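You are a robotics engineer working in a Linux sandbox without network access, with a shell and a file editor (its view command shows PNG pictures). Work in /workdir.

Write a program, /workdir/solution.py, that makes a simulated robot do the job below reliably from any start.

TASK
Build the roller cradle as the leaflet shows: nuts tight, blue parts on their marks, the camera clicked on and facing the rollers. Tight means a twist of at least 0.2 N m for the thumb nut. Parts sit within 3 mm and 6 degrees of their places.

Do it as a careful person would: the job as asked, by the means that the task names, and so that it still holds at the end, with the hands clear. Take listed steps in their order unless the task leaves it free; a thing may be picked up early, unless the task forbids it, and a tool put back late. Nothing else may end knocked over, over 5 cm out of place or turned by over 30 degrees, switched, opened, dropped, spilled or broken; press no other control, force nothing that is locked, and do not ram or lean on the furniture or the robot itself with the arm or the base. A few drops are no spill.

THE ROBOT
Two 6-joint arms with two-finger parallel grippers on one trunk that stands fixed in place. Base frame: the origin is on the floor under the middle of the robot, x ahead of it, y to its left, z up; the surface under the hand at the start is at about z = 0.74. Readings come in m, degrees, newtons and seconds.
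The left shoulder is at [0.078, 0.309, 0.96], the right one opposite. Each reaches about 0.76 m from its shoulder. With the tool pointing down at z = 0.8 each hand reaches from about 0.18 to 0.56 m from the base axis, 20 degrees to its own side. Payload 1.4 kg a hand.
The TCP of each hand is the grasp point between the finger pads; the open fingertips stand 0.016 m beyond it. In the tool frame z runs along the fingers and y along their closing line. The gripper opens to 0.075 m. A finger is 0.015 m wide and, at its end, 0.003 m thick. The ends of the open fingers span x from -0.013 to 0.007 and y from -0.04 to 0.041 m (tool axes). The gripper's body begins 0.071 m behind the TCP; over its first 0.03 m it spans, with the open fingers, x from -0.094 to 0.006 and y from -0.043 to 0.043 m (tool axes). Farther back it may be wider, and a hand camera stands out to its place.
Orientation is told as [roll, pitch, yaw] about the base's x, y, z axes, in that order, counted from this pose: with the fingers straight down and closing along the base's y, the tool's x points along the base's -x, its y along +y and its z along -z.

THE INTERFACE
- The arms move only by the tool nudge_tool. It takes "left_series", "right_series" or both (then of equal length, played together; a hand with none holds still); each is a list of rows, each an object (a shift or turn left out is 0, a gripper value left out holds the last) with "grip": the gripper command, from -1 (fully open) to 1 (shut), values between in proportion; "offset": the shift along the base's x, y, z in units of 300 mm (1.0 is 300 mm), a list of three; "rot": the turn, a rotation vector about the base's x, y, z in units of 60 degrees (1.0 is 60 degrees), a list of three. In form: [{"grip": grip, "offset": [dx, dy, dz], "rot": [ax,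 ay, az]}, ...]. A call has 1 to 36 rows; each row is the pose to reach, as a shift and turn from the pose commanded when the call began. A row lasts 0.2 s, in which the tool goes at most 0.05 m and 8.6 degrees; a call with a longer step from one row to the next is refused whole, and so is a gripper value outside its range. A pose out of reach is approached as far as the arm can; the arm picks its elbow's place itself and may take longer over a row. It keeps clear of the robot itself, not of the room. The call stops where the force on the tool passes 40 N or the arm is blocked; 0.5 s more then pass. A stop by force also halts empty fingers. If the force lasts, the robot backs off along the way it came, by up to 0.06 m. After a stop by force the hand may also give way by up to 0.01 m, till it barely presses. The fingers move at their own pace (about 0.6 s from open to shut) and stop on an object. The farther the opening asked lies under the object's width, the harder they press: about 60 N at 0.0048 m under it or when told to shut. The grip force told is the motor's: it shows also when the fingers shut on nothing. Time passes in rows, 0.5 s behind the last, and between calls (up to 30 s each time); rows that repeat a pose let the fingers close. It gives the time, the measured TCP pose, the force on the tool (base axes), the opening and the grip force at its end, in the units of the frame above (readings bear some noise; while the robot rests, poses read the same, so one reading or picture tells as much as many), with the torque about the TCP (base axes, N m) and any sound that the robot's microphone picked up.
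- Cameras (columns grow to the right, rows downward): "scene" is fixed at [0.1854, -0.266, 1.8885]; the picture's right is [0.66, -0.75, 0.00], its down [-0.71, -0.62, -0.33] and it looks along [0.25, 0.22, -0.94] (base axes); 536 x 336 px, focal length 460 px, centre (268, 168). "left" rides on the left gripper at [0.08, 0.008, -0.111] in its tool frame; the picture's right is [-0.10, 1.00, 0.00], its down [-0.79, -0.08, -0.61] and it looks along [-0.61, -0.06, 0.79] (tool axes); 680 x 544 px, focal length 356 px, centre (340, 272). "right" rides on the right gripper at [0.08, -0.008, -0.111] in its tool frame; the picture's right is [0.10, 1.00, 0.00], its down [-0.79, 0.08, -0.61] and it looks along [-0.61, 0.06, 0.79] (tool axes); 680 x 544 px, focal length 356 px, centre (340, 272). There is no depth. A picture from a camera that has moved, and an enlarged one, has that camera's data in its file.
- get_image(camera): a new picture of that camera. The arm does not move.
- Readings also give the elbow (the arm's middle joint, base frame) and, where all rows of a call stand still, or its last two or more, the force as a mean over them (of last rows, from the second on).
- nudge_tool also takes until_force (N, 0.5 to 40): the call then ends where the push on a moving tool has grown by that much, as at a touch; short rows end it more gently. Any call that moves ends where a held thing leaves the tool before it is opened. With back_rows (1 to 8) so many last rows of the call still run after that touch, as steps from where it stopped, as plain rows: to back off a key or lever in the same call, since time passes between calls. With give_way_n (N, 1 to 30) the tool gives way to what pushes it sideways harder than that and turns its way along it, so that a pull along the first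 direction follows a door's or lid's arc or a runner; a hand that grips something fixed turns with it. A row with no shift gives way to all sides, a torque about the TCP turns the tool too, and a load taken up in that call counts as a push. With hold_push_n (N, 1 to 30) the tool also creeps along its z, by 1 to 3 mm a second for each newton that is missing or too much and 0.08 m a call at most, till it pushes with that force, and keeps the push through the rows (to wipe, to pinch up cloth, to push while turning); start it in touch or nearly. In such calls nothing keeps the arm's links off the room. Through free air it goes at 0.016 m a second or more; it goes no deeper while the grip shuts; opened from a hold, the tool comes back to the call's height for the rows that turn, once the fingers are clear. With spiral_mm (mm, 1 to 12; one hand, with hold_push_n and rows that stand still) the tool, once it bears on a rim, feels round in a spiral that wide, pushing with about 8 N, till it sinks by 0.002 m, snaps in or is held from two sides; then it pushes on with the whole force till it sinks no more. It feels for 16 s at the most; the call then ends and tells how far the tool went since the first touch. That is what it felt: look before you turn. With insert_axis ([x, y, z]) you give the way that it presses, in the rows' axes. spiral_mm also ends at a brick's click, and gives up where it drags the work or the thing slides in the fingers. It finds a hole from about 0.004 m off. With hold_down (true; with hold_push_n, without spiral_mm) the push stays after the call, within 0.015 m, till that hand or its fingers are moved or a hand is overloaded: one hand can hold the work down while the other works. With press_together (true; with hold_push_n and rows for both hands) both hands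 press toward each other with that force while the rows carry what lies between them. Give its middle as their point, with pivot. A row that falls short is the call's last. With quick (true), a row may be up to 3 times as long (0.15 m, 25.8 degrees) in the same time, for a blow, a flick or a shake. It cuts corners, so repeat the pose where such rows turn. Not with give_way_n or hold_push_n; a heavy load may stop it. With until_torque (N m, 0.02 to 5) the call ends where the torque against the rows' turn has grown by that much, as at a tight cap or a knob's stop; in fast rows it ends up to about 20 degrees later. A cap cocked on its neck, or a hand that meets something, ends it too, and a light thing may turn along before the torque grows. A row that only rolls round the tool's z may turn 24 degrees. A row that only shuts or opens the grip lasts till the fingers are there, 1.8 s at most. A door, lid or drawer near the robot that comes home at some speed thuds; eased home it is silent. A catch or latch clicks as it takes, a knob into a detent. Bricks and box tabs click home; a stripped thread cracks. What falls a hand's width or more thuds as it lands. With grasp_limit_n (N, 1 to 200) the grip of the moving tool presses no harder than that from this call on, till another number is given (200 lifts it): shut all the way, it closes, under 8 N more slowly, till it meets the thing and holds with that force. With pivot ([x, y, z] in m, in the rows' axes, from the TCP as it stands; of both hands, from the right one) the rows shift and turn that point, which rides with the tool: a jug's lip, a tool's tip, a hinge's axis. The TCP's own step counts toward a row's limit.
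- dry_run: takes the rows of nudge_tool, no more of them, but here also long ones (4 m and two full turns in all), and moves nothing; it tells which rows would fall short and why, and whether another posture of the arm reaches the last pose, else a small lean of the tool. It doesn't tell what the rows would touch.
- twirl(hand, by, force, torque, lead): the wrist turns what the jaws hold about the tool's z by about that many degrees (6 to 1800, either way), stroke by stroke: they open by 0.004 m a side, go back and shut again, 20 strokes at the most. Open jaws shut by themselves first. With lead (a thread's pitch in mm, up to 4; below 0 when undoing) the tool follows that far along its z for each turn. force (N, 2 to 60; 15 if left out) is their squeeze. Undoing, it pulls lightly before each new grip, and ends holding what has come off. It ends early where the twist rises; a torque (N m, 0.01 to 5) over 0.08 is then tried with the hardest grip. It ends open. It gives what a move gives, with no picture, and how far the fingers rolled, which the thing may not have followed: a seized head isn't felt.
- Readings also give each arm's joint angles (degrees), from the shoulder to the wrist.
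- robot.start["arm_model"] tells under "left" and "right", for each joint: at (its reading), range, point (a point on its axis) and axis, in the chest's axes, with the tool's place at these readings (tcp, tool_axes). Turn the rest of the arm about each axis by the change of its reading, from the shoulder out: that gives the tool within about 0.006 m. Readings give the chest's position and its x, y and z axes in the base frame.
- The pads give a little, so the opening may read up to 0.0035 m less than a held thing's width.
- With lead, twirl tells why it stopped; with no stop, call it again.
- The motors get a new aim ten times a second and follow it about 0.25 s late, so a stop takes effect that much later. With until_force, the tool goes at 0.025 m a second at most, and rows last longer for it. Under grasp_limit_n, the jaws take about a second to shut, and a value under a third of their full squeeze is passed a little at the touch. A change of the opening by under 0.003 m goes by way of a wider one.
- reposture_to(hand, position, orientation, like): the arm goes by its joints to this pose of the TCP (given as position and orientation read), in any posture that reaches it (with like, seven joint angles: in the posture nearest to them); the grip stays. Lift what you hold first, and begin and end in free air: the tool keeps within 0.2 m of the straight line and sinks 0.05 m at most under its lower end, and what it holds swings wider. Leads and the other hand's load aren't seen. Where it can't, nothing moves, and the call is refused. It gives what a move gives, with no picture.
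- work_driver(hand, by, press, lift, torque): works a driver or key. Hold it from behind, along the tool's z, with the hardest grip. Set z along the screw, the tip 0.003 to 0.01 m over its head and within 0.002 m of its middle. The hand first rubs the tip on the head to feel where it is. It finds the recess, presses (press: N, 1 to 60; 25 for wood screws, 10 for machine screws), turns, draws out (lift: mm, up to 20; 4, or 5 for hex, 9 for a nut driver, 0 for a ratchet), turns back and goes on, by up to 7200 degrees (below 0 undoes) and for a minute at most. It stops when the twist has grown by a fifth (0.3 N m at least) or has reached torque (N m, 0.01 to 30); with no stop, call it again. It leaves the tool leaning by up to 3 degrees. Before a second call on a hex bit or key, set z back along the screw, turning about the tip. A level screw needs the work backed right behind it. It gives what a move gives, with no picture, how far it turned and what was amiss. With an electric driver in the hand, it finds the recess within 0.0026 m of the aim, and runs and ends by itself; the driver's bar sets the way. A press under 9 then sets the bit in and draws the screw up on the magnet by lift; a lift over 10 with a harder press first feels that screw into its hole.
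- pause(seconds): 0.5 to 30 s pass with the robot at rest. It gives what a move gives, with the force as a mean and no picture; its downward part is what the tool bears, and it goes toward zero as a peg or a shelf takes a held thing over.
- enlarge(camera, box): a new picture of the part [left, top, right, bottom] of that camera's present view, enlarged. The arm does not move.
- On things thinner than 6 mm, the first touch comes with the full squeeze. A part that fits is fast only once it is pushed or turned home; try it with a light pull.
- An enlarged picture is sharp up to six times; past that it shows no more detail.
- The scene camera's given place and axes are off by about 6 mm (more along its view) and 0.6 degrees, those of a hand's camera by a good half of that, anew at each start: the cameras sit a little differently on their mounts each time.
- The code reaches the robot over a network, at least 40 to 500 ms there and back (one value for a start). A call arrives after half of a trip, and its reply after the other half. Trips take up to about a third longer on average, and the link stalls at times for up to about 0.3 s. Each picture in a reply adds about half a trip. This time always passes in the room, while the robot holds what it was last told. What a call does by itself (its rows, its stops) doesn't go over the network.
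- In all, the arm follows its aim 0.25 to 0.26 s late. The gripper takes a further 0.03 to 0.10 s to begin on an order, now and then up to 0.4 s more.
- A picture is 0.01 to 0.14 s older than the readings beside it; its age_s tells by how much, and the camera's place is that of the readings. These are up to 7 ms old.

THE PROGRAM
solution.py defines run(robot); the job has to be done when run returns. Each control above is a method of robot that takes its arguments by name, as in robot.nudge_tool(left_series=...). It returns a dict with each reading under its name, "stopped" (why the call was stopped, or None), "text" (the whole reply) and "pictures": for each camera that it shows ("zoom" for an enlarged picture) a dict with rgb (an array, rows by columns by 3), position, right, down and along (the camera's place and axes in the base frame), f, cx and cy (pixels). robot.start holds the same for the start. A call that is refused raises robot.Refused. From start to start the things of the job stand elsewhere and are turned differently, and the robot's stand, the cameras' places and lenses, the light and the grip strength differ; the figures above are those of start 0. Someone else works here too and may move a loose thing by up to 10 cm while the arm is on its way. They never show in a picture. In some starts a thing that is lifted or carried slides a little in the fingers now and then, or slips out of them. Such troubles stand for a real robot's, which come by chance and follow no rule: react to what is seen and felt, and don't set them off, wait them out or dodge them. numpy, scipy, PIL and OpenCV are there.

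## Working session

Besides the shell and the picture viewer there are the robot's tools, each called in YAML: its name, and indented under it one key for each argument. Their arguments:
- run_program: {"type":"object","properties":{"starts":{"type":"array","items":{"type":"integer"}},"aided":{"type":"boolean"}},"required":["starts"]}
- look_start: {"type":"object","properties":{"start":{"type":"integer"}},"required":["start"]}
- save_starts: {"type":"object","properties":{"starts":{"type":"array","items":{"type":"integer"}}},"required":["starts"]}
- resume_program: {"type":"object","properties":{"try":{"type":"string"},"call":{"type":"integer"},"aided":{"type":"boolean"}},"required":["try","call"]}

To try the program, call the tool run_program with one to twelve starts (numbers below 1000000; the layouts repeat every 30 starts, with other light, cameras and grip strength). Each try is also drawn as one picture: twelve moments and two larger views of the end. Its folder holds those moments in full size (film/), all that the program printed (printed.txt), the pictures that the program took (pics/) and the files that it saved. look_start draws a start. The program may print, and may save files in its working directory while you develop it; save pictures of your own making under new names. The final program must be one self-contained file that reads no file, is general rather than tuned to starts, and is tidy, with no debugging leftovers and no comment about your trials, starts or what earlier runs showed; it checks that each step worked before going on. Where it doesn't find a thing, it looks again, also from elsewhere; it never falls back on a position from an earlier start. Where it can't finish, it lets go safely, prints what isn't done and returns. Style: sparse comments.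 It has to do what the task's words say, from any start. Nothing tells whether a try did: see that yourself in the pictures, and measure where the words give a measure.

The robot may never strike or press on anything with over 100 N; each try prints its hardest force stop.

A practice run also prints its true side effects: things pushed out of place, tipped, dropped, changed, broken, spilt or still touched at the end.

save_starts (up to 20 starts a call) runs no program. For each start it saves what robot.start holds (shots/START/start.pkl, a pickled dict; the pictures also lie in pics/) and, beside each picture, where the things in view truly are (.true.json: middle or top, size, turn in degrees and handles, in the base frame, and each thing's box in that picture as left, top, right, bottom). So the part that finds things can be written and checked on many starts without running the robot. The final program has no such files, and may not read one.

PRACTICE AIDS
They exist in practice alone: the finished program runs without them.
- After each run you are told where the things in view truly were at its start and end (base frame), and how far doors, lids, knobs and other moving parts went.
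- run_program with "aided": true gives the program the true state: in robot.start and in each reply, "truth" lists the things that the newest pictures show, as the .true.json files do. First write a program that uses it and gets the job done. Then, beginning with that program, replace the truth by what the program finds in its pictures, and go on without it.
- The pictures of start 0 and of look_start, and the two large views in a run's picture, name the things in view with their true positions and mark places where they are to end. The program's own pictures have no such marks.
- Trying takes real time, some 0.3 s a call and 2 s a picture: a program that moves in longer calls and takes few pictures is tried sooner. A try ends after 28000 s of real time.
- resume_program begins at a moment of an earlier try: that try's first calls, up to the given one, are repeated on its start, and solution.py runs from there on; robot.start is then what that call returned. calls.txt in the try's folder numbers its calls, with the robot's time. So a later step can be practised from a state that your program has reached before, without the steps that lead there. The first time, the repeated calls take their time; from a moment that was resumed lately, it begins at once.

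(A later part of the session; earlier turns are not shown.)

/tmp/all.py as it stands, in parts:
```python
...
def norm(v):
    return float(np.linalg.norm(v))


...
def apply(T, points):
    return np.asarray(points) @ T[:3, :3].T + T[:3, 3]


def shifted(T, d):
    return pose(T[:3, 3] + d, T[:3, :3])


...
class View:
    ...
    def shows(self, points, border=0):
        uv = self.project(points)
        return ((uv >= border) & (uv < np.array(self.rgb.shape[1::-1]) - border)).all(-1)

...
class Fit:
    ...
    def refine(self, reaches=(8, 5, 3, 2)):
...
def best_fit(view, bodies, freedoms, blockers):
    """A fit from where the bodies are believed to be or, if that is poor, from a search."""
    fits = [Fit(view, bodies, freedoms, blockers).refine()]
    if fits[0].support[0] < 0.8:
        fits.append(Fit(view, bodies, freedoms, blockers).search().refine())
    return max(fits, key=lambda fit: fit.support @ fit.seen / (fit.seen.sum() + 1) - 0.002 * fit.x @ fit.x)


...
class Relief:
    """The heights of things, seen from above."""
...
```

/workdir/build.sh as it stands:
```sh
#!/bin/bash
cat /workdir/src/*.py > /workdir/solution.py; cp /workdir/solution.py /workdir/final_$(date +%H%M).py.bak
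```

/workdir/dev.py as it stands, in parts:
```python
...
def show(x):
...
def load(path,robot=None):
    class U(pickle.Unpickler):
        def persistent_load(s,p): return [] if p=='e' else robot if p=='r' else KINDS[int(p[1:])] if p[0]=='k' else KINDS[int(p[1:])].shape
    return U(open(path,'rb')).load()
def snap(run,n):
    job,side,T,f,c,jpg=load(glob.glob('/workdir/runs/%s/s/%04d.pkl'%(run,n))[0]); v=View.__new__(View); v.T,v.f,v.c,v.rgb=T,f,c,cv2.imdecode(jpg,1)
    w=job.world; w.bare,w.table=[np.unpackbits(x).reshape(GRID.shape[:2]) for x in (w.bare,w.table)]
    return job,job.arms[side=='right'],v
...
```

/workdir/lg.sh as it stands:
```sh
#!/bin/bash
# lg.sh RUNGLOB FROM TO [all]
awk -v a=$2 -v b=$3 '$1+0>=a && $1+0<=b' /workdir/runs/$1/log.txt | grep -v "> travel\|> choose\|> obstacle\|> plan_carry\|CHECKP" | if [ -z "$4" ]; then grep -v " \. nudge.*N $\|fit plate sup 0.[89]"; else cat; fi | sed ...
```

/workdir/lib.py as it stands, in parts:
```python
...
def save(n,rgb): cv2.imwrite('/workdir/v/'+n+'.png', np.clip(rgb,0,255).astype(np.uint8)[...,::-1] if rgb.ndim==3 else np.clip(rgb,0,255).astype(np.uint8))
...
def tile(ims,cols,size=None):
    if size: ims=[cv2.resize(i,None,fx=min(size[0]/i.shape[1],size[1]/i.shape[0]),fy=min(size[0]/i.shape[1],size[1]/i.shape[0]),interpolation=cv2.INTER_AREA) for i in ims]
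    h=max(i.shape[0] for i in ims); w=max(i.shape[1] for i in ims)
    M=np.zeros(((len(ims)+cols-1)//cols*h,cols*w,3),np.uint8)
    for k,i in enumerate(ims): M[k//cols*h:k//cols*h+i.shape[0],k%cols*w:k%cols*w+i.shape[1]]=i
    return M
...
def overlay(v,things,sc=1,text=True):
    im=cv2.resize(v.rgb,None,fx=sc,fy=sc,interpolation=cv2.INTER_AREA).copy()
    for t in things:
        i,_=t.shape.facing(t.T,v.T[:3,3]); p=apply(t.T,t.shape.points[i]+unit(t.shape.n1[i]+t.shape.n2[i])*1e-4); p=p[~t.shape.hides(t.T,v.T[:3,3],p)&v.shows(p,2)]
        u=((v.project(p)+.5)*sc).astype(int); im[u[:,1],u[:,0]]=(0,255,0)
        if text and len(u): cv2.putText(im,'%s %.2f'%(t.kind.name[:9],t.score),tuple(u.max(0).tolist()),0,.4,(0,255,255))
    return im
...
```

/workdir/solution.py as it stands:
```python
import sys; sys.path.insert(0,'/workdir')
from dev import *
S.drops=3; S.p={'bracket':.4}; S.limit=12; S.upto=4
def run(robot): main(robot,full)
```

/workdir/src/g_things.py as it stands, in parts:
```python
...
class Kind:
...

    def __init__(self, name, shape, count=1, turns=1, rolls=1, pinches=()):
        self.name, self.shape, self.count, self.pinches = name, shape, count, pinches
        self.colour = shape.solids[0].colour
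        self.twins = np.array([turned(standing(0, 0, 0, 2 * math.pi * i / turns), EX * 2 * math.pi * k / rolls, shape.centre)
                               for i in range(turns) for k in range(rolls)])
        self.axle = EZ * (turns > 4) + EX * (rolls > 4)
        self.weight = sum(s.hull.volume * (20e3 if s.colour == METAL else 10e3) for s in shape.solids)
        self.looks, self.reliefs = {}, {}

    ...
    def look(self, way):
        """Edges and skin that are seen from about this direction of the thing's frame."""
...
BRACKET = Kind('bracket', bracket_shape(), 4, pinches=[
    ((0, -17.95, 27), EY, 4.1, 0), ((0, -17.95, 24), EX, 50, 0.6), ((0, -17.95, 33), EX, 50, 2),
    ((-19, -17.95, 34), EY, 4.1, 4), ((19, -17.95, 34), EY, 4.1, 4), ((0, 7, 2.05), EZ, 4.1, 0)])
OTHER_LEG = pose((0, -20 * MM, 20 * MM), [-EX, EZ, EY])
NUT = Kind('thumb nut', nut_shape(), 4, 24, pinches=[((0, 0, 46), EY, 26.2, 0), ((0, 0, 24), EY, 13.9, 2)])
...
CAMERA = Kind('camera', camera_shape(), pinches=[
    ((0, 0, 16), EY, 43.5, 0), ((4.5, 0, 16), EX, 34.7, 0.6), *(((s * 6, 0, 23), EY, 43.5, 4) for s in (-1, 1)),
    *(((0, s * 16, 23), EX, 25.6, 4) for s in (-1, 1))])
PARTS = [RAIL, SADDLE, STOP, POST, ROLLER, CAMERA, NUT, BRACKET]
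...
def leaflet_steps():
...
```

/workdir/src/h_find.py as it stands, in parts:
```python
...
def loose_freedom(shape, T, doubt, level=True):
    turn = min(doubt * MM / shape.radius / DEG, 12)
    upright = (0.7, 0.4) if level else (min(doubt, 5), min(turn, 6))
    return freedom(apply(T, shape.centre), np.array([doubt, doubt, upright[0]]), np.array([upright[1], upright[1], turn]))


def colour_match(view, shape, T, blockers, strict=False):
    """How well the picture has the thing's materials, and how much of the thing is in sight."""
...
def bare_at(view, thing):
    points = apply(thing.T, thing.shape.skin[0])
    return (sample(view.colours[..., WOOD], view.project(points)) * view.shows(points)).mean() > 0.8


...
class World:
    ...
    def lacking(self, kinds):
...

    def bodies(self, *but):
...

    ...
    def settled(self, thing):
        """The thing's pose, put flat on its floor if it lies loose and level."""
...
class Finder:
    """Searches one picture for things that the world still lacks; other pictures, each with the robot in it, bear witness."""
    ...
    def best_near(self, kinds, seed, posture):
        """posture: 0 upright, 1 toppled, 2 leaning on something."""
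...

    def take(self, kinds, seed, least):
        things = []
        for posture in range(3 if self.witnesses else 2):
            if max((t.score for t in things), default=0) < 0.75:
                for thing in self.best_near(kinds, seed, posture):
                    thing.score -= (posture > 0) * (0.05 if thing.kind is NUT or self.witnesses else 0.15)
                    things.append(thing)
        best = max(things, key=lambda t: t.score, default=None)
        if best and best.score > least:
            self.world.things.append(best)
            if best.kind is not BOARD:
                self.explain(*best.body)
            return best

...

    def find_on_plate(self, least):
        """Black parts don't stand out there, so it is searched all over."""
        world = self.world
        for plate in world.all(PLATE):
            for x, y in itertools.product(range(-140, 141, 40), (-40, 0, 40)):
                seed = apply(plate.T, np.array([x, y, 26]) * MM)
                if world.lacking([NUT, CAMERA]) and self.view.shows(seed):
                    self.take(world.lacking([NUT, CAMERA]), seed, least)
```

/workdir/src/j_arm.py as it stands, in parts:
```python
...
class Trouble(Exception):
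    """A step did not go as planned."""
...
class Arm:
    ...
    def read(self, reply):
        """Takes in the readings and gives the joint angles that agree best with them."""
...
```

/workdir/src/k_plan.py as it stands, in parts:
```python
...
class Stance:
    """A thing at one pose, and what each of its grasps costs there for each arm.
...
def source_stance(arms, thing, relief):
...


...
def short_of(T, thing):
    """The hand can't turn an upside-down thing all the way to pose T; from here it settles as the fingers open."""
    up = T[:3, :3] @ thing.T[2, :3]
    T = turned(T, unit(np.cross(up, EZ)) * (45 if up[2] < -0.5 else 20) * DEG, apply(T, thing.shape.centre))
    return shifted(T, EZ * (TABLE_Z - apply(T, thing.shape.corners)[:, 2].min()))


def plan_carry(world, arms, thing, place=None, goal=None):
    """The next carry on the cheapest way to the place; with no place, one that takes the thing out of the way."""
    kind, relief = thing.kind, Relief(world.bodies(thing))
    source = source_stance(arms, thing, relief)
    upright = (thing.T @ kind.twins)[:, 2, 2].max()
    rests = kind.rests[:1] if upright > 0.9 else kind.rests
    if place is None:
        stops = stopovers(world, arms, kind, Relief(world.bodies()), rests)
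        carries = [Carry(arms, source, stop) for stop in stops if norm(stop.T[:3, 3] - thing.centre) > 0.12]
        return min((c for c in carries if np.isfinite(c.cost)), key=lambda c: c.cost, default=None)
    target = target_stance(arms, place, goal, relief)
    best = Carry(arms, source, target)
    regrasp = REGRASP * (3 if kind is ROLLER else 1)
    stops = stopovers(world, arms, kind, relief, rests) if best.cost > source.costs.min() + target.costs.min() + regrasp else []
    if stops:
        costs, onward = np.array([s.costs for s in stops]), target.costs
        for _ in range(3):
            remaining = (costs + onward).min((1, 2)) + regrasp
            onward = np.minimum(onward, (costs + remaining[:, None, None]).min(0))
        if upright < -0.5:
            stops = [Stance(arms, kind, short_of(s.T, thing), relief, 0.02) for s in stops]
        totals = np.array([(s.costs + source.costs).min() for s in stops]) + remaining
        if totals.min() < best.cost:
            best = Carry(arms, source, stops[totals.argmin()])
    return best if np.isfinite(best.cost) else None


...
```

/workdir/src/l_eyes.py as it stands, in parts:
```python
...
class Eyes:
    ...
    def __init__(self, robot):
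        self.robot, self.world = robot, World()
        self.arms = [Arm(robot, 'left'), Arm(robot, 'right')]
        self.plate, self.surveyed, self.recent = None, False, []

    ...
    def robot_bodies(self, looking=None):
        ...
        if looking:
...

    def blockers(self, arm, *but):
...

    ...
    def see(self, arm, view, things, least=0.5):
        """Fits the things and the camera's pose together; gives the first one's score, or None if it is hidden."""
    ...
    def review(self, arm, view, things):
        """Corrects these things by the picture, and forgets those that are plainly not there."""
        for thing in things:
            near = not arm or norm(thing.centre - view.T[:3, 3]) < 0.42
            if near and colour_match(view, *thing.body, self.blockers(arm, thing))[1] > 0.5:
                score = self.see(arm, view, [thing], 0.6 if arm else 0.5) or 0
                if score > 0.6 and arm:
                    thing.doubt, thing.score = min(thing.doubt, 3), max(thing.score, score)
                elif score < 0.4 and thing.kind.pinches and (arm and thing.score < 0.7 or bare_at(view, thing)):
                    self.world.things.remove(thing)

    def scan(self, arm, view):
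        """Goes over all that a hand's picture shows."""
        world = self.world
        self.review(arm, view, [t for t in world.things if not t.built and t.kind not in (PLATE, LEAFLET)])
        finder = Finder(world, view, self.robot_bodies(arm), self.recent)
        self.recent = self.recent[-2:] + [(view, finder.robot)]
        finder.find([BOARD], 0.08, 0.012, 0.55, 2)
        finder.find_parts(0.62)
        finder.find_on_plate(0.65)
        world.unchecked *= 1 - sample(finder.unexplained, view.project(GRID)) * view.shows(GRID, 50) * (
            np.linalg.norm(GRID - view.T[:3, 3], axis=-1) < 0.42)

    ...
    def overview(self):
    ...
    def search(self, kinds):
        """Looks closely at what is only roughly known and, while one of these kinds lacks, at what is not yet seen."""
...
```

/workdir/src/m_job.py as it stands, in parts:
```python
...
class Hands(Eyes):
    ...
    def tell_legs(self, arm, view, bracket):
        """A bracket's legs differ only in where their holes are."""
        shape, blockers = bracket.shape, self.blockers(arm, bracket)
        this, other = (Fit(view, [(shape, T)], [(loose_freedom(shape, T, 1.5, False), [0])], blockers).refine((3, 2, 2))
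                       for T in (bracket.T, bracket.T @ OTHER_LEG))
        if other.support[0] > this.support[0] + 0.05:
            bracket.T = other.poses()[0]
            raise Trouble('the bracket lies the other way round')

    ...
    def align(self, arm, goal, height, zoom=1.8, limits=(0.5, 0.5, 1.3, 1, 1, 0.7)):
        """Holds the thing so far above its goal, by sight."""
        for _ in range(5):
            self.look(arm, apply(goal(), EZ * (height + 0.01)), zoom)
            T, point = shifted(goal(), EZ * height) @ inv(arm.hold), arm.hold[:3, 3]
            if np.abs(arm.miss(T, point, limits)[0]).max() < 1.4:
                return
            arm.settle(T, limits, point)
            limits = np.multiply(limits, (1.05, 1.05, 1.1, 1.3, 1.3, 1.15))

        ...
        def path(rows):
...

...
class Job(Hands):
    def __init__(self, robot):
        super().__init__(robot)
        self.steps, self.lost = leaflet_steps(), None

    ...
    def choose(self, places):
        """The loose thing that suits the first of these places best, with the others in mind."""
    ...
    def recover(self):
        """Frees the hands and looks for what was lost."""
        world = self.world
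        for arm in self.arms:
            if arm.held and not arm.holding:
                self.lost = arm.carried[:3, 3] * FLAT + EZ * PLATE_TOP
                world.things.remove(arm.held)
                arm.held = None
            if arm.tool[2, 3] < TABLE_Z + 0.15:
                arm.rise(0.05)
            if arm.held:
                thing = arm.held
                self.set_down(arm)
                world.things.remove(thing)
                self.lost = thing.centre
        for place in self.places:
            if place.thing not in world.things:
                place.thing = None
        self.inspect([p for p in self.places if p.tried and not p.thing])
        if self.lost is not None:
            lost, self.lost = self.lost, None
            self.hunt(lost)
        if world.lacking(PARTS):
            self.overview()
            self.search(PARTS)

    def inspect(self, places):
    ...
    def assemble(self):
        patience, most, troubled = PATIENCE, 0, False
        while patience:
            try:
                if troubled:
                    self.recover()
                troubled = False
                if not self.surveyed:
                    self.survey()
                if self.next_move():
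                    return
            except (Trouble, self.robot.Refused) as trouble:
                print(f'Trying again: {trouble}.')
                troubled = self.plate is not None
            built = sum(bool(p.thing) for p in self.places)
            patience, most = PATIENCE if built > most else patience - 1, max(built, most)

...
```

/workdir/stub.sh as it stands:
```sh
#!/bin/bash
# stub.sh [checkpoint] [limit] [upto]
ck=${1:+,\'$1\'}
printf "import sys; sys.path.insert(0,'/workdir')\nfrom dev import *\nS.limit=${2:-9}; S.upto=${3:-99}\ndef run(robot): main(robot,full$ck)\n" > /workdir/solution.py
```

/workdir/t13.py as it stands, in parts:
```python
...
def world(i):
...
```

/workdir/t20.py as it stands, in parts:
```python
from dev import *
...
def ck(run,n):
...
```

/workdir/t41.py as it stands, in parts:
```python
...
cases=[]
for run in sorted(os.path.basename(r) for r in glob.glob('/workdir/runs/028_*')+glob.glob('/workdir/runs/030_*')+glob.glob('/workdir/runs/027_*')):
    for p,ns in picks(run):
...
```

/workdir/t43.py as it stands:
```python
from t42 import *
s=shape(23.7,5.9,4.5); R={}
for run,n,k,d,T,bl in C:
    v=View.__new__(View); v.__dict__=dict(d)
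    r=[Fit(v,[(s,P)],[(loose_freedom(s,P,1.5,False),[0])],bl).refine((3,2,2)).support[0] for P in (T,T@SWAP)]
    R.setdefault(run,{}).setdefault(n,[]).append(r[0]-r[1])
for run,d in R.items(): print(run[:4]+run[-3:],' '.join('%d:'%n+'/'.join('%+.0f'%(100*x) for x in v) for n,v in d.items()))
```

View /workdir/v/a.png

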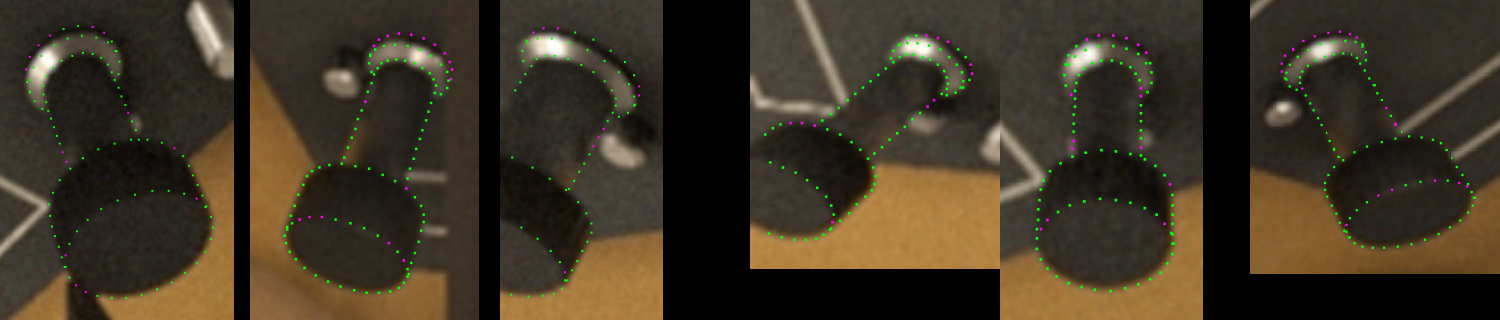

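```bash
cd /workdir; cat > t45.py <<'E'
from t40 import *
runs=sorted(os.path.basename(r) for p in ('027','028','030','032') for r in glob.glob('/workdir/runs/%s_*'%p))[int(sys.argv[1])::2]
for run in runs:
    cs=sorted(glob.glob('/workdir/runs/%s/ck*.pkl'%run)); j0=load(cs[0])[0]
    on=[t for t in j0.world.things if t.kind in(NUT,CAMERA) and (np.abs(apply(inv(j0.plate.T),t.centre))[:2]<(.172,.065)).all()]
    if not on and run[-3:]!='207' and int(run[-3:])%4: continue
    ns=[int(f[-8:-4]) for f in sorted(glob.glob('/workdir/runs/%s/s/*.pkl'%run))][:12]
    out=[]
    for n in (ns[3],ns[7]):
        job,arm,v=snap(run,n)
        if job.plate is None: continue
        job.see(arm,v,[job.plate]); job.world.things=[t for t in j0.world.things if t not in on]
        F=Finder(job.world,v,job.robot_bodies(arm)); best={}
        for x,y in itertools.product(range(-140,141,40),(-40,0,40)):
            seed=apply(job.plate.T,np.array([x,y,26])*MM)
            if v.shows(seed):
                for post in (0,1):
                    for t in F.best_near([NUT],seed,post):
                        true=any(norm(t.centre-o.centre)<.012 for o in on)
                        k=('T' if true else 'f')+str(post); best[k]=max(best.get(k,0),t.score)
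        out.append(' '.join('%s:%.2f'%x for x in sorted(best.items())))
    print(run[-3:],len(on),' | '.join(out),flush=True)
E
cd /tmp/w; (timeout 560 python3 /workdir/t45.py 0 > a.txt 2>&1 &); timeout 560 python3 /workdir/t45.py 1; sleep 5; cat a.txt
```

```text
152 0 f0:0.35 f1:0.49 | f0:0.43 f1:0.47
161 1 f0:0.32 f1:0.59 | f0:0.62 f1:0.46
163 1 T0:0.56 f0:0.37 f1:0.59 | T0:0.76 f0:0.29 f1:0.55
165 1 T0:0.38 T1:0.34 f0:0.00 f1:0.50 | T1:0.48 f0:0.36 f1:0.48
168 0 f0:0.40 f1:0.46 | f0:0.39 f1:0.46
169 2 T0:0.81 f0:0.30 f1:0.53 | T0:0.77 f0:0.39 f1:0.60
171 1 T0:0.63 T1:0.00 f0:0.42 f1:0.42 | T0:0.74 f0:0.39 f1:0.54
176 1 T0:0.69 f0:0.37 f1:0.53 | T0:0.00 f0:0.32 f1:0.53
192 0 f0:0.34 f1:0.46 | f0:0.40 f1:0.50
184 0 f0:0.22 f1:0.52 | f0:0.37 f1:0.72
188 1 T0:0.61 f0:0.39 f1:0.43 | T0:0.71 f0:0.36 f1:0.59
193 1 T0:0.63 f0:0.31 f1:0.51 | T0:0.80 f0:0.38 f1:0.47
205 1 T0:0.89 f0:0.19 f1:0.53 | T0:0.72 f0:0.35 f1:0.57
207 0 f0:0.57 f1:0.59 | f0:0.57 f1:0.49
150 1 T0:0.82 f0:0.43 f1:0.61 | T0:0.00 f0:0.31 f1:0.55
159 1 T0:0.66 f0:0.28 f1:0.47 | f0:0.32 f1:0.49
164 1 T0:0.84 f0:0.30 f1:0.49 | T0:0.63 f0:0.40 f1:0.53
167 2 T0:0.70 f0:0.80 f1:0.42 | f0:0.77 f1:0.73
151 1 T0:0.77 f0:0.26 f1:0.59 | T0:0.74 f0:0.35 f1:0.42
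172 1 T0:0.00 f0:0.09 f1:0.42 | T0:0.00 f0:0.33 f1:0.51
175 1 f0:0.34 f1:0.44 | T0:0.75 f0:0.32 f1:0.58
180 1 T0:0.73 f0:0.56 f1:0.51 | T0:0.30 f0:0.29 f1:0.53
189 1 f0:0.30 f1:0.47 | f0:0.30 f1:0.53
191 1 T0:0.57 f0:0.29 f1:0.46 | T0:0.66 f0:0.30 f1:0.49
202 1 T0:0.00 f0:0.26 f1:0.45 | T0:0.00 f0:0.47 f1:0.40
204 0 f0:0.35 f1:0.42 | f0:0.40 f1:0.52
206 1 T0:0.79 f0:0.28 f1:0.53 | f0:0.21 f1:0.53
208 0 f0:0.45 f1:0.48 | f0:0.00 f1:0.46
```

```bash
cd /workdir; W=130 ./lg.sh 032_start207 40 66 all | grep -E "fit (nut|board)|thud|sound"; cat > t44.py <<'E'
from t40 import *
ims=[]
for n in (44,46,62,64,66):
    job,arm,v=snap('032_start207',n); job.see(arm,v,[job.plate])
    print(n,[show(t)+'%.2f/%.0f'%(t.score,t.doubt) for t in job.world.all(NUT)])
    if n!=46: ims.append(overlay(v,job.world.all(NUT)+job.world.all(BOARD),1))
save('a',tile(ims,2,(600,480)))
E
cd /tmp/w; python3 /workdir/t44.py
```

```text
 44 140.7 fit board sup 0.64 seen 104 d [6.9 0.1 0.7 -0.1 -0.4 0.2] x2 2
 44 140.7 fit nut sup 0.83 seen 41 d [19.2 1.9 1.5 0.0 -0.0 -3.1] x2 11
 46 145.3 fit nut sup 0.78 seen 36 d [4.6 1.9 -0.9 0.2 -0.2 -1.0] x2 2
 48 150.5 fit nut sup 0.84 seen 35 d [1.5 -0.6 -0.7 0.1 -0.2 0.1] x2 1
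 52 157.0 fit nut sup 0.80 seen 19 d [-1.3 1.8 -0.4 -0.0 -0.2 -0.0] x2 1
 52 157.0 fit nut sup 0.87 seen 30 d [-0.4 1.6 -0.7 -0.0 -0.1 -0.2] x2 1
 62 215.6 fit board sup 0.70 seen 132 d [-0.6 0.1 1.5 -0.3 -0.0 0.0] x2 2
 62 215.6 fit nut sup 0.23 seen 64 d [-7.5 0.7 -1.1 -0.1 -0.0 0.2] x2 7
 64 218.1 fit board sup 0.71 seen 108 d [1.0 0.9 2.0 -0.1 -0.2 -0.1] x2 3
 64 218.1 fit nut sup 0.21 seen 53 d [-0.1 2.6 -0.2 -0.0 0.1 -0.7] x2 1
 64 218.1 fit nut sup 0.80 seen 45 d [0.9 1.0 -1.3 0.1 0.1 -4.4] x2 2
 66 223.4 fit nut sup 0.30 seen 55 d [12.2 -2.8 1.5 0.0 -0.3 1.3] x2 19
 66 223.4 fit nut sup 0.93 seen 37 d [-1.3 0.8 -0.6 0.1 0.1 0.1] x2 1
44 ['<thumb nut [639 311 778]>0.66/7', '<thumb nut [491 454 766]>0.61/7']
46 ['<thumb nut [658 313 767]>0.83/3', '<thumb nut [491 454 766]>0.61/7']
62 ['<thumb nut [658 313 767]>0.83/3', '<thumb nut [496 457 766]>0.84/3', '<thumb nut [334 354 766]>0.87/3']
64 ['<thumb nut [658 313 767]>0.83/3', '<thumb nut [496 457 766]>0.84/3', '<thumb nut [334 354 766]>0.87/3', '<thumb nut [695 336 777]>0.86/7']
66 ['<thumb nut [658 313 767]>0.83/3', '<thumb nut [496 457 766]>0.84/3', '<thumb nut [334 354 766]>0.87/3', '<thumb nut [696 337 777]>0.86/3']
```

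View /workdir/v/a.png

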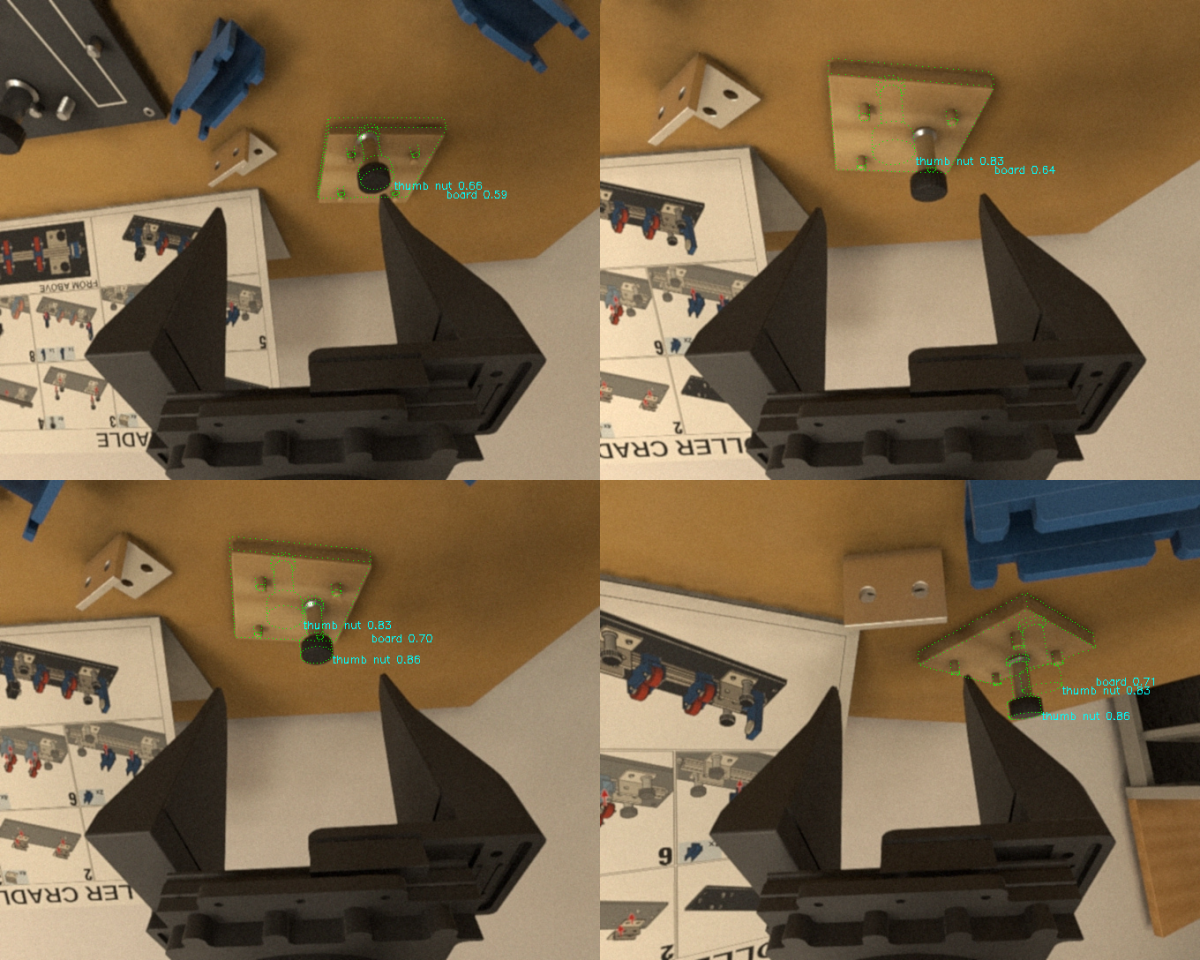

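```bash
cd /workdir; cat > t46.py <<'E'
from t40 import *
runs=sorted(os.path.basename(r) for p in ('028','027') for r in glob.glob('/workdir/runs/%s_*'%p))[int(sys.argv[1])::2]
ims=[]
for run in runs:
    L=open('/workdir/runs/%s/log.txt'%run).read().split('\n'); tot=0; bad=[]
    for i,l in enumerate(L):
        m=re.search(r'> pick <.*? \[(.*?)\]',l)
        if not m: continue
        p=np.array(m[1].split(),float)*MM
        n=next((int(k[:4]) for k in L[i:i+60] if ' fit ' in k),None)
        try: job,arm,v=snap(run,n)
        except Exception: continue
        arm.picture=lambda *a:v; job.look(arm)
        t=min(job.world.things,key=lambda t:norm(t.centre-p)); job.see(arm,v,[t])
        for o in job.world.things:
            if o.kind.pinches and not o.built and 0<norm(o.centre-t.centre)<.15 and norm(o.centre-v.T[:3,3])<.42 and colour_match(v,*o.body,job.blockers(arm,o))[1]>.5:
                s=job.see(arm,v,[o],.6) or 0; tot+=1
                if s<.4: bad.append('%d %s %.2f%s'%(n,o.kind.name,s,'B'*bool(bare_at(v,o)))); ims.append(overlay(v,[o],1))
    print(run[-3:],tot,bad,flush=True)
save('a'+sys.argv[1],tile(ims[:12],4,(340,272)))
E
cd /tmp/w; (timeout 560 python3 /workdir/t46.py 0 > a.txt 2>&1 &); timeout 560 python3 /workdir/t46.py 1; sleep 15; cat a.txt
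```

```text
152 12 []
157 11 []
161 19 []
163 15 []
165 16 []
168 15 []
169 12 []
171 14 []
173 16 []
176 17 []
178 11 []
192 19 []
150 20 []
154 20 []
159 12 []
162 14 []
164 12 []
167 16 []
151 13 []
170 17 []
172 16 []
175 8 []
177 13 []
179 18 []
Traceback (most recent call last):
  File "/workdir/t46.py", line 20, in <module>
    save('a'+sys.argv[1],tile(ims[:12],4,(340,272)))
                         ~~~~^^^^^^^^^^^^^^^^^^^^^^
  File "/workdir/lib.py", line 35, in tile
    h=max(i.shape[0] for i in ims); w=max(i.shape[1] for i in ims)
ValueError: max() iterable argument is emptyTraceback (most recent call last):
  File "/workdir/t46.py", line 20, in <module>
    save('a'+sys.argv[1],tile(ims[:12],4,(340,272)))
                         ~~~~^^^^^^^^^^^^^^^^^^^^^^
  File "/workdir/lib.py", line 35, in tile
    h=max(i.shape[0] for i in ims); w=max(i.shape[1] for i in ims)
ValueError: max() iterable argument is empty
```

```bash
cd /workdir; ./edit <<'E'
sub('src/l_eyes.py',('        """Corrects these things by the picture','    def scan(self'),'''        """Corrects these things by the picture, and forgets those that are not there."""
        for thing in things:
            if norm(thing.centre - view.T[:3, 3]) < 0.42 and colour_match(view, *thing.body, self.blockers(arm, thing))[1] > 0.5:
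                score = self.see(arm, view, [thing], 0.6) or 0
                if score > 0.6:
                    thing.doubt = min(thing.doubt, 3)
                elif score < 0.4 and thing.kind.pinches:
                    self.world.things.remove(thing)
                    self.lost = thing.centre

''','self.plate, self.surveyed, self.recent = None, False, []','self.plate, self.surveyed, self.recent, self.lost = None, False, [], None',
'finder.find_on_plate(0.65)','finder.find_on_plate()')
sub('src/m_job.py','self.steps, self.lost = leaflet_steps(), None','self.steps = leaflet_steps()',
'''                if troubled:
''','''                if troubled or self.lost is not None and self.world.lacking(PARTS):
''','''            self.overview()
            self.search(PARTS)
''','''            self.overview()
        self.search(PARTS)
''','''        for _ in range(5):
            self.look(arm, apply(goal(), EZ * (height + 0.01)), zoom)
            T, point = shifted(goal(), EZ * height) @ inv(arm.hold), arm.hold[:3, 3]
            if np.abs(arm.miss(T, point, limits)[0]).max() < 1.4:
                return
''','''        for k in range(5):
            self.look(arm, apply(goal(), EZ * (height + 0.01)), zoom)
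            T, point = shifted(goal(), EZ * height) @ inv(arm.hold), arm.hold[:3, 3]
            miss = np.abs(arm.miss(T, point, limits)[0])
            if miss.max() < 1.4:
                return
            if k and (miss * limits)[:3].max() > 9:
                self.lost = goal()[:3, 3]
                raise Trouble(f'something is in the way of the {arm.held.kind.name}')
''','''        this, other = (Fit(view, [(shape, T)], [(loose_freedom(shape, T, 1.5, False), [0])], blockers).refine((3, 2, 2))
''','''        this, other = (best_fit(view, [(shape, T)], [(loose_freedom(shape, T, 2, False), [0])], blockers)
''')
sub('src/h_find.py','''    def take(self, kinds, seed, least):
        things = []
        for posture in range(3 if self.witnesses else 2):''','''    def take(self, kinds, seed, least, postures=3):
        things = []
        for posture in range(min(postures, 3 if self.witnesses else 2)):''',
'''    def find_on_plate(self, least):
        """Black parts don't stand out there, so it is searched all over."""''','''    def find_on_plate(self):
        """Black parts don't stand out there, so it is searched all over; a nut's stem mirrors the black."""''',
'''                if world.lacking([NUT, CAMERA]) and self.view.shows(seed):
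                    self.take(world.lacking([NUT, CAMERA]), seed, least)
''','''                if self.view.shows(seed) and not self.take(world.lacking([NUT, CAMERA]), seed, 0.65):
                    self.take(world.lacking([NUT]), seed, 0.52, postures=1)
''')
sub('src/k_plan.py','(45 if up[2] < -0.5 else 20) * DEG','np.interp(up[2], (-0.7, 0, 1), (45, 18, 0)) * DEG',
'''        costs, onward = np.array([s.costs for s in stops]), target.costs
        for _ in range(3):
            remaining = (costs + onward).min((1, 2)) + regrasp
            onward = np.minimum(onward, (costs + remaining[:, None, None]).min(0))
        if upright < -0.5:
            stops = [Stance(arms, kind, short_of(s.T, thing), relief, 0.02) for s in stops]
        totals = np.array([(s.costs + source.costs).min() for s in stops]) + remaining
''','''        taking, onward = np.array([s.costs for s in stops]), target.costs
        if upright < -0.5:
            stops = [Stance(arms, kind, short_of(s.T, thing), relief, 0.02) for s in stops]
        leaving = np.array([s.costs for s in stops])
        for _ in range(3):
            remaining = (taking + onward).min((1, 2)) + regrasp
            onward = np.minimum(onward, (leaving + remaining[:, None, None]).min(0))
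        totals = (leaving + source.costs).min((1, 2)) + remaining
''')
sub('src/g_things.py','((0, -17.95, 33), EX, 50, 2),\n','((0, -17.95, 33), EX, 50, 2), ((0, -17.95, 13), EX, 50, 4),\n')
E
sed -n '/def review/,/def scan(/p' src/l_eyes.py | tail -5
cat > t47.py <<'E'
from t40 import *
for a in sys.argv[1:]:
    run,n=a.split(':'); job=ck(run,int(n)); w=job.world
    un=next(filter(None, ([p for p in step if not p.thing] for step in job.steps)), []); place=un[0]; kind=place.kind
    th=job.choose(un); print(show(th),th.level,f1(th.T[2,:3],2),'%.2f'%th.score,'src',source_stance(job.arms,th,Relief(w.bodies(th))).costs.min(1)); chain=''
    for n in range(6):
        goal=place.goal(job.plate); c=plan_carry(w,job.arms,th,place,goal)
        if c is None: chain+='X'; break
        if c.end is goal: chain+='G(%.0f)'%c.cost; break
        th.T=c.end; th.level=True; th.T=w.settled(th)
        chain+='%d(%.0f)'%(np.argmax([((th.T@kind.twins)[:,2,:3]@r[2,:3]).max() for r in kind.rests]),c.cost)
    print(chain)
E
sed -i 's/^    r=\[Fit.*/    s=BRACKET.shape; r=[dev._bf(v,[(s,P)],[(loose_freedom(s,P,2,False),[0])],bl).support[0] for P in (T,T@SWAP)]/' t43.py
sed -i "s/glob.glob('\/workdir\/runs\/027_\*')/glob.glob('\/workdir\/runs\/032_*')/" t41.py
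cd /tmp/w; (python3 /workdir/t47.py 032_start207:775 032_start209:275 > a.txt 2>&1 &) ; python3 /workdir/t41.py; python3 /workdir/t43.py; sleep 20; cat a.txt
```

```text
                elif score < 0.4 and thing.kind.pinches:
                    self.world.things.remove(thing)
                    self.lost = thing.centre

    def scan(self, arm, view):
347
028_151 56:+3/+23 110:+14/+13 151:+18/+25 171:+18/+24 201:+0/+15
028_169 50:+13/+18 102:-2/+13 181:+0/+51 213:-1/+36
028_170 57:+11/+11 98:+3/+11 136:+8/+41 169:+16/+14
028_171 72:+3/+16 108:+10/+21 150:+2/+9 210:+8/+9
028_172 49:+2/+15 79:+9/+16 113:+8/+12 169:-10/+35
028_173 60:+9/+14 96:+6/+15 131:+11/+46 169:-4/+31
028_175 57:+9/+15 109:+7/+14 164:+11/+22 195:+20/+22
028_176 49:+11/+14 78:+1/+13 134:+3/+28 161:+2/+29
028_177 115:+1/+10 166:+11/+11 211:+6 241:+1/+33 273:+5/+13
028_178 55:+4/+15 84:+5/+16 113:+10/+47 159:+15 162:+12/+15
028_179 81:+14/+13 120:+3/+11 153:-0/+34 186:+7/+15
028_192 53:+10/+12 74:+17/+9 116:+5/+4 149:-5/+32 190:+4/+47
030_180 47:+4/+16 90:+5/+8 182:-6/-20 550:+11/-22
030_182 56:+11/+10 141:+16/+10 209:+15/+12 261:-7/-11 378:-4/-15 491:-1/-14 594:-2/-16 697:-4/-16 801:+9/+11 849:-1/+33 891:+1/-33 1003:+11/-35 1118:+12/-41 1223:+10/-33 1339:+10/-30 1438:+10/-32 1542:+12/-33
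030_183 50:+9/+8 94:-0/+17 129:-2/+39 172:-7/+34
030_184 65:+14/+16 94:+1/+17 135:+3/+12 165:+10/+36
030_185 48:-3/+20 73:+11/+16 117:+10/+47 171:+2/+14
030_186 62:+6/+17 90:+12/+15 129:+4/+33 163:+1/+33
030_187 47:+7/+11 70:+14/+16 111:+16/+19 152:+12/+14 194:+6/+4 213:+1/+10 237:-2/+38 266:-14/-24 286:-5/-36 426:-4/-30 549:-5/-32 636:-5/-39
030_188 53:+16/+13 95:+13/+10 140:-0/+34 172:-12/+37
030_189 71:+14/+10 106:+9/+15 138:-9/+34 177:+1/+17
030_190 43:+2/+15 82:-5/+11 112:+4/+12 141:+6/+37
030_191 47:+16/+10 98:+18/+18 131:-2/+31 176:+9/+27
030_193 44:+4/+16 63:+3/+15 98:+11/+16 129:+9/+34 168:+6/+15
032_202 51:+4/+15 72:+8/+13 94:-5/-1 113:-2/-5 119:+5/-0 138:+6/+7 160:+3/+10 200:+7/+16 231:+5/+11 263:+3 373:-5/-28 461:-3/-34 468:+6/+11 495:+3/+14 514:+8/+4
032_203 46:+2/+15 66:-4/+14 89:+4/+15 122:+5/+14 155:+2/+43 192:-2/+34 221:+8/+40
032_204 57:+17/+11 90:+6/+12 116:+13/+13 136:+10/+15 177:+25/+17 197:+25/+21 227:+9/+18
032_205 51:+5/+16 88:-0/+15 119:+16/+25 156:+21/+20
032_206 55:-2/+16 86:+11/+14 144:+1/+26 166:-1/+29 185:+0/+29 205:+2/+17 236:+2/+12
032_207 66:+1/+13 86:+13/+7 452:+18/+10
032_208 55:+5/+12 91:+13/+16 120:+6/+34 145:+10/+38 183:+12/+12
032_209 78:+3/+14 104:+8/+13 124:+6/+13 164:+4/+8 212:+12/+32
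```

```bash
sleep 60; cat /tmp/w/a.txt; pgrep -f t47
```

```text
/workdir/runs/032_start207/ck0775.pkl
<bracket [619 227 743]> True [-0.02 -0.70 -0.71] 0.72 src [4.5416    inf]
4(6)0(4)G(2)
/workdir/runs/032_start209/ck0274.pkl
<bracket [527 343 749]> False [0.01 -0.45 -0.89] 0.86 src [2.8463    inf]
4(6)0(4)G(1)
```

```bash
cd /workdir; ./stub.sh 032_start209/ck0246.pkl 8 4
```

```text
(no output)
```

resume_program:
  try: "032_start209"
  call: 246

```text
start 209: the program ran to its end; ended at 612 s after 71 calls; force stops 0; side effects: none; picture: runs/033_start209/film.png
truly, at the start (base frame, m): cradle bracket middle [0.335, 0.19, 0.76], turned 94.0 degrees; cradle bracket middle [0.501, 0.474, 0.76], turned 117.0 degrees; cradle bracket middle [0.294, -0.367, 0.76], turned -80.0 degrees; cradle bracket middle [0.415, -0.441, 0.76], turned 94.0 degrees; cradle rail middle [0.387, -0.121, 0.75], turned -83.0 degrees; roller saddle middle [0.306, 0.276, 0.767], turned 151.0 degrees; roller middle [0.52, -0.409, 0.77], turned -109.0 degrees; roller middle [0.567, -0.426, 0.77], turned -109.0 degrees; roller saddle middle [0.587, 0.075, 0.767], turned -46.0 degrees; roller middle [0.614, -0.442, 0.77], turned -109.0 degrees; roller middle [0.662, -0.459, 0.77], turned -109.0 degrees; end stop middle [0.386, 0.291, 0.79], turned 115.0 degrees; camera post middle [0.616, -0.177, 0.788], turned 20.0 degrees; thumb nut middle [0.677, 0.342, 0.766], turned -135.0 degrees; thumb nut middle [0.414, 0.126, 0.752], turned -16.0 degrees; thumb nut middle [0.419, 0.442, 0.766], turned -44.0 degrees
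truly, at the end (base frame, m): cradle bracket middle [0.469, 0.045, 0.772], turned 90.0 degrees; cradle bracket middle [0.469, -0.145, 0.772], turned 90.0 degrees; cradle bracket middle [0.531, -0.145, 0.772], turned -89.0 degrees; cradle bracket middle [0.531, 0.045, 0.772], turned -90.0 degrees; cradle rail middle [0.387, -0.121, 0.75], turned -83.0 degrees; roller saddle middle [0.306, 0.276, 0.767], turned 151.0 degrees; roller middle [0.52, -0.409, 0.77], turned -109.0 degrees; roller middle [0.567, -0.426, 0.77], turned -109.0 degrees; roller saddle middle [0.32, 0.087, 0.767], turned -1.0 degrees; roller middle [0.614, -0.442, 0.77], turned -109.0 degrees; roller middle [0.662, -0.459, 0.77], turned -109.0 degrees; end stop middle [0.386, 0.291, 0.79], turned 115.0 degrees; camera post middle [0.616, -0.177, 0.788], turned 20.0 degrees; thumb nut middle [0.677, 0.342, 0.766], turned -135.0 degrees; thumb nut middle [0.414, 0.126, 0.752], turned -16.0 degrees; thumb nut middle [0.379, 0.502, 0.766], turned 166.0 degrees
to: raise Enough()
                                                       ^^^^^^^^^^^^^^
dev.Enough
[] calls 317 pics 17 t 611 real 266 cpu 59 MB 528
```

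```bash
cd /workdir; W=140 ./lg.sh 030_start190 872 890 all | head -40; ls runs/030_start190/film
```

```text
 872 1444.0 . nudge r 2 [432.5 -384.7 795.9] F [0 1 0] Tz -0.03 gap 30.7 0N 
 872 1444.0 settle 3 [1.8 -1.0 -1.1 0.0 -0.4 -0.4] -> [0.7 -0.3 -0.1 -0.2 -0.2 0.1] 
 873 1445.0 . nudge r 1 [432.7 -384.7 796.0] F [0 0 1] Tz 0.00 gap 13.8 51N 
 874 1446.8 . nudge r 6 [433.5 -384.7 833.4] F [-0 -0 -1] Tz -0.04 gap 13.8 51N 
 875 1446.8 fit roller sup 0.89 seen 69 d [-0.5 -0.1 0.2 -0.7 -1.7 0.1] x2 1
 875 1446.8 > seat right <at roller [0 -23]>
 875 1446.8 > bring right 0.0354
 876 1451.0 . nudge r 17 [461.3 -13.7 964.1] F [-1 -1 0] Tz -0.03 gap 13.8 51N 
 876 1451.0 INJECT roller [453 -17 934]
 877 1452.0 . nudge r 1 [462.5 -12.9 963.4] F [-4 -2 -2] Tz -0.03 gap 25.7 0N heard: thud
 878 1453.0 . nudge r 1 [462.6 -12.7 963.5] F [-0 -1 -0] Tz 0.03 gap 0.0 39N heard: thud
 879 1453.8 . repos r 0 [462.5 -12.6 963.9] F [1 1 2] Tz -0.02 gap 0.0 40N 
 879 1453.8 TROUBLE injected
 879 1453.8 PRINT Trying again: injected.
 879 1453.8 > recover
 879 1453.8 > inspect
 879 1453.8 > hunt
 879 1453.8 > scan_at 0.26
 880 1456.3 . nudge r 9 [431.9 -27.5 888.3] F [1 -1 0] Tz 0.02 gap 74.7 0N 
 881 1456.3 fit plate sup 0.96 seen 197 d [-0.1 0.3 -0.1 0.1 -0.0 0.0] x2 8
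 881 1456.3 fit saddle sup 0.96 seen 90 d [0.0 0.0 -0.0 0.0 -0.1 0.0] x2 0
 881 1456.3 fit stop sup 0.92 seen 61 d [-0.2 0.4 -0.2 -0.0 -0.0 -0.4] x2 0
 881 1456.3 > scan_at 0.26
 882 1462.5 . nudge r 25 [97.9 -523.2 1030.7] F [0 1 -1] Tz -0.02 gap 74.7 0N 
 883 1463.3 . repos l 0 [97.0 524.8 1029.0] F [-0 -0 0] Tz 0.01 gap 35.2 0N 
 884 1468.7 . nudge l 24 [447.8 68.9 883.0] F [3 -2 1] Tz -0.01 gap 75.0 0N 
 885 1468.7 fit plate sup 0.95 seen 245 d [0.8 0.5 -0.3 -0.0 -0.1 0.2] x2 9
 885 1468.7 fit camera sup 0.90 seen 51 d [-0.0 -1.2 -0.4 0.0 0.0 -0.2] x2 1
 885 1468.7 > scan_at 0.26
 886 1474.7 . nudge l 24 [96.5 523.2 1028.6] F [1 0 1] Tz -0.01 gap 75.0 0N 
 887 1475.5 . repos r 0 [98.0 -523.2 1030.8] F [-0 1 -1] Tz -0.02 gap 74.7 0N 
 888 1480.5 . nudge r 22 [448.2 -111.7 894.1] F [0 -1 -1] Tz 0.01 gap 74.7 0N 
 889 1480.5 fit plate sup 0.96 seen 281 d [-0.3 0.0 -0.2 0.0 0.0 -0.0] x2 7
 889 1480.5 fit camera sup 0.95 seen 45 d [-0.0 0.8 0.0 -0.1 0.1 0.5] x2 0
 889 1480.5 > scan_at 0.26
 890 1483.0 . nudge r 7 [367.8 -14.2 887.4] F [1 1 -0] Tz -0.03 gap 74.7 0N 
00_0s.png
01_80s.png
02_184s.png
03_362s.png
04_699s.png
05_978s.png
06_1489s.png
07_1956s.png
08_2290s.png
09_2564s.png
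10_2855s.png
11_3237s.png
```

```bash
cd /workdir; cat > lint.py <<'E'
import ast,glob,collections
src=''.join(open(f).read() for f in sorted(glob.glob('/workdir/src/*.py'))); tree=ast.parse(src)
loads=collections.Counter(); stores={}
for n in ast.walk(tree):
    if isinstance(n,ast.Name) and isinstance(n.ctx,ast.Load): loads[n.id]+=1
    if isinstance(n,ast.Attribute):
        if isinstance(n.ctx,ast.Load): loads[n.attr]+=1; loads['.'+n.attr]+=1
        else: stores['.'+n.attr]=n.lineno
for n in tree.body:
    if isinstance(n,ast.Assign):
        for t in ast.walk(n):
            if isinstance(t,ast.Name) and isinstance(t.ctx,ast.Store): stores[t.id]=n.lineno
calls=collections.defaultdict(list)
for n in ast.walk(tree):
    if isinstance(n,ast.Call): calls[getattr(n.func,'attr',getattr(n.func,'id',None))].append(n)
def fn(n,name):
    stores.setdefault(name,n.lineno)
    L={x.id for x in ast.walk(n) if isinstance(x,ast.Name) and isinstance(x.ctx,ast.Load)}
    for a in [a.arg for a in n.args.args]+[x.id for x in ast.walk(n) if isinstance(x,ast.Name) and isinstance(x.ctx,ast.Store)]:
        if a not in L and a not in('_','self'): print('unused local',name,a)
    args=[a.arg for a in n.args.args if a.arg!='self']
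    for a in args[len(args)-len(n.args.defaults):]:
        given=[len(c.args)>args.index(a) or any(isinstance(x,ast.Starred) for x in c.args) or any(k.arg in(a,None) for k in c.keywords) for c in calls[name]]
        if given and not any(given): print('never given',name,a)
        if given and all(given): print('always given',name,a)
for n in ast.walk(tree):
    if isinstance(n,ast.ClassDef):
        for m in n.body:
            if isinstance(m,ast.FunctionDef) and m.name=='__init__': fn(m,n.name)
    if isinstance(n,ast.FunctionDef) and n.name!='__init__': fn(n,n.name)
print('unused',[k for k in stores if not loads[k]]); print('longest',sorted(map(len,src.split('\n')))[-12:],'over120',sum(len(l)>120 for l in src.split('\n')))
E
python3 lint.py; grep -n "see(None\|\.score" src/*.py | cut -c1-170
```

```text
always given pose p
always given Fit blockers
never given edge_maps count
never given Thing level
never given free_spots count
always given plan_carry place
always given plan_carry goal
always given plan_view roll
unused local sort_joints n2
unused local sort_joints colour
never given strengths stride
unused local search painted
always given send opening
never given pushing torque
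always given line step
never given line start
never given rise opening
always given look_at distance
unused ['.last', '.index', 'run']
longest [133, 134, 134, 136, 136, 136, 137, 138, 138, 138, 139, 143] over120 67
src/g_things.py:138:        self.kind, self.shape, self.T, self.score, self.level = kind, kind.shape, T, score, level
src/h_find.py:207:            thing.score -= 0.15 * sum(t.kind is kind and norm(t.centre - thing.centre) < 0.012 for t in world.refuted)
src/h_find.py:242:            if max((t.score for t in things), default=0) < 0.75:
src/h_find.py:244:                    thing.score -= (posture > 0) * (0.05 if thing.kind is NUT or self.witnesses else 0.15)
src/h_find.py:246:        best = max(things, key=lambda t: t.score, default=None)
src/h_find.py:247:        if best and best.score > least:
```

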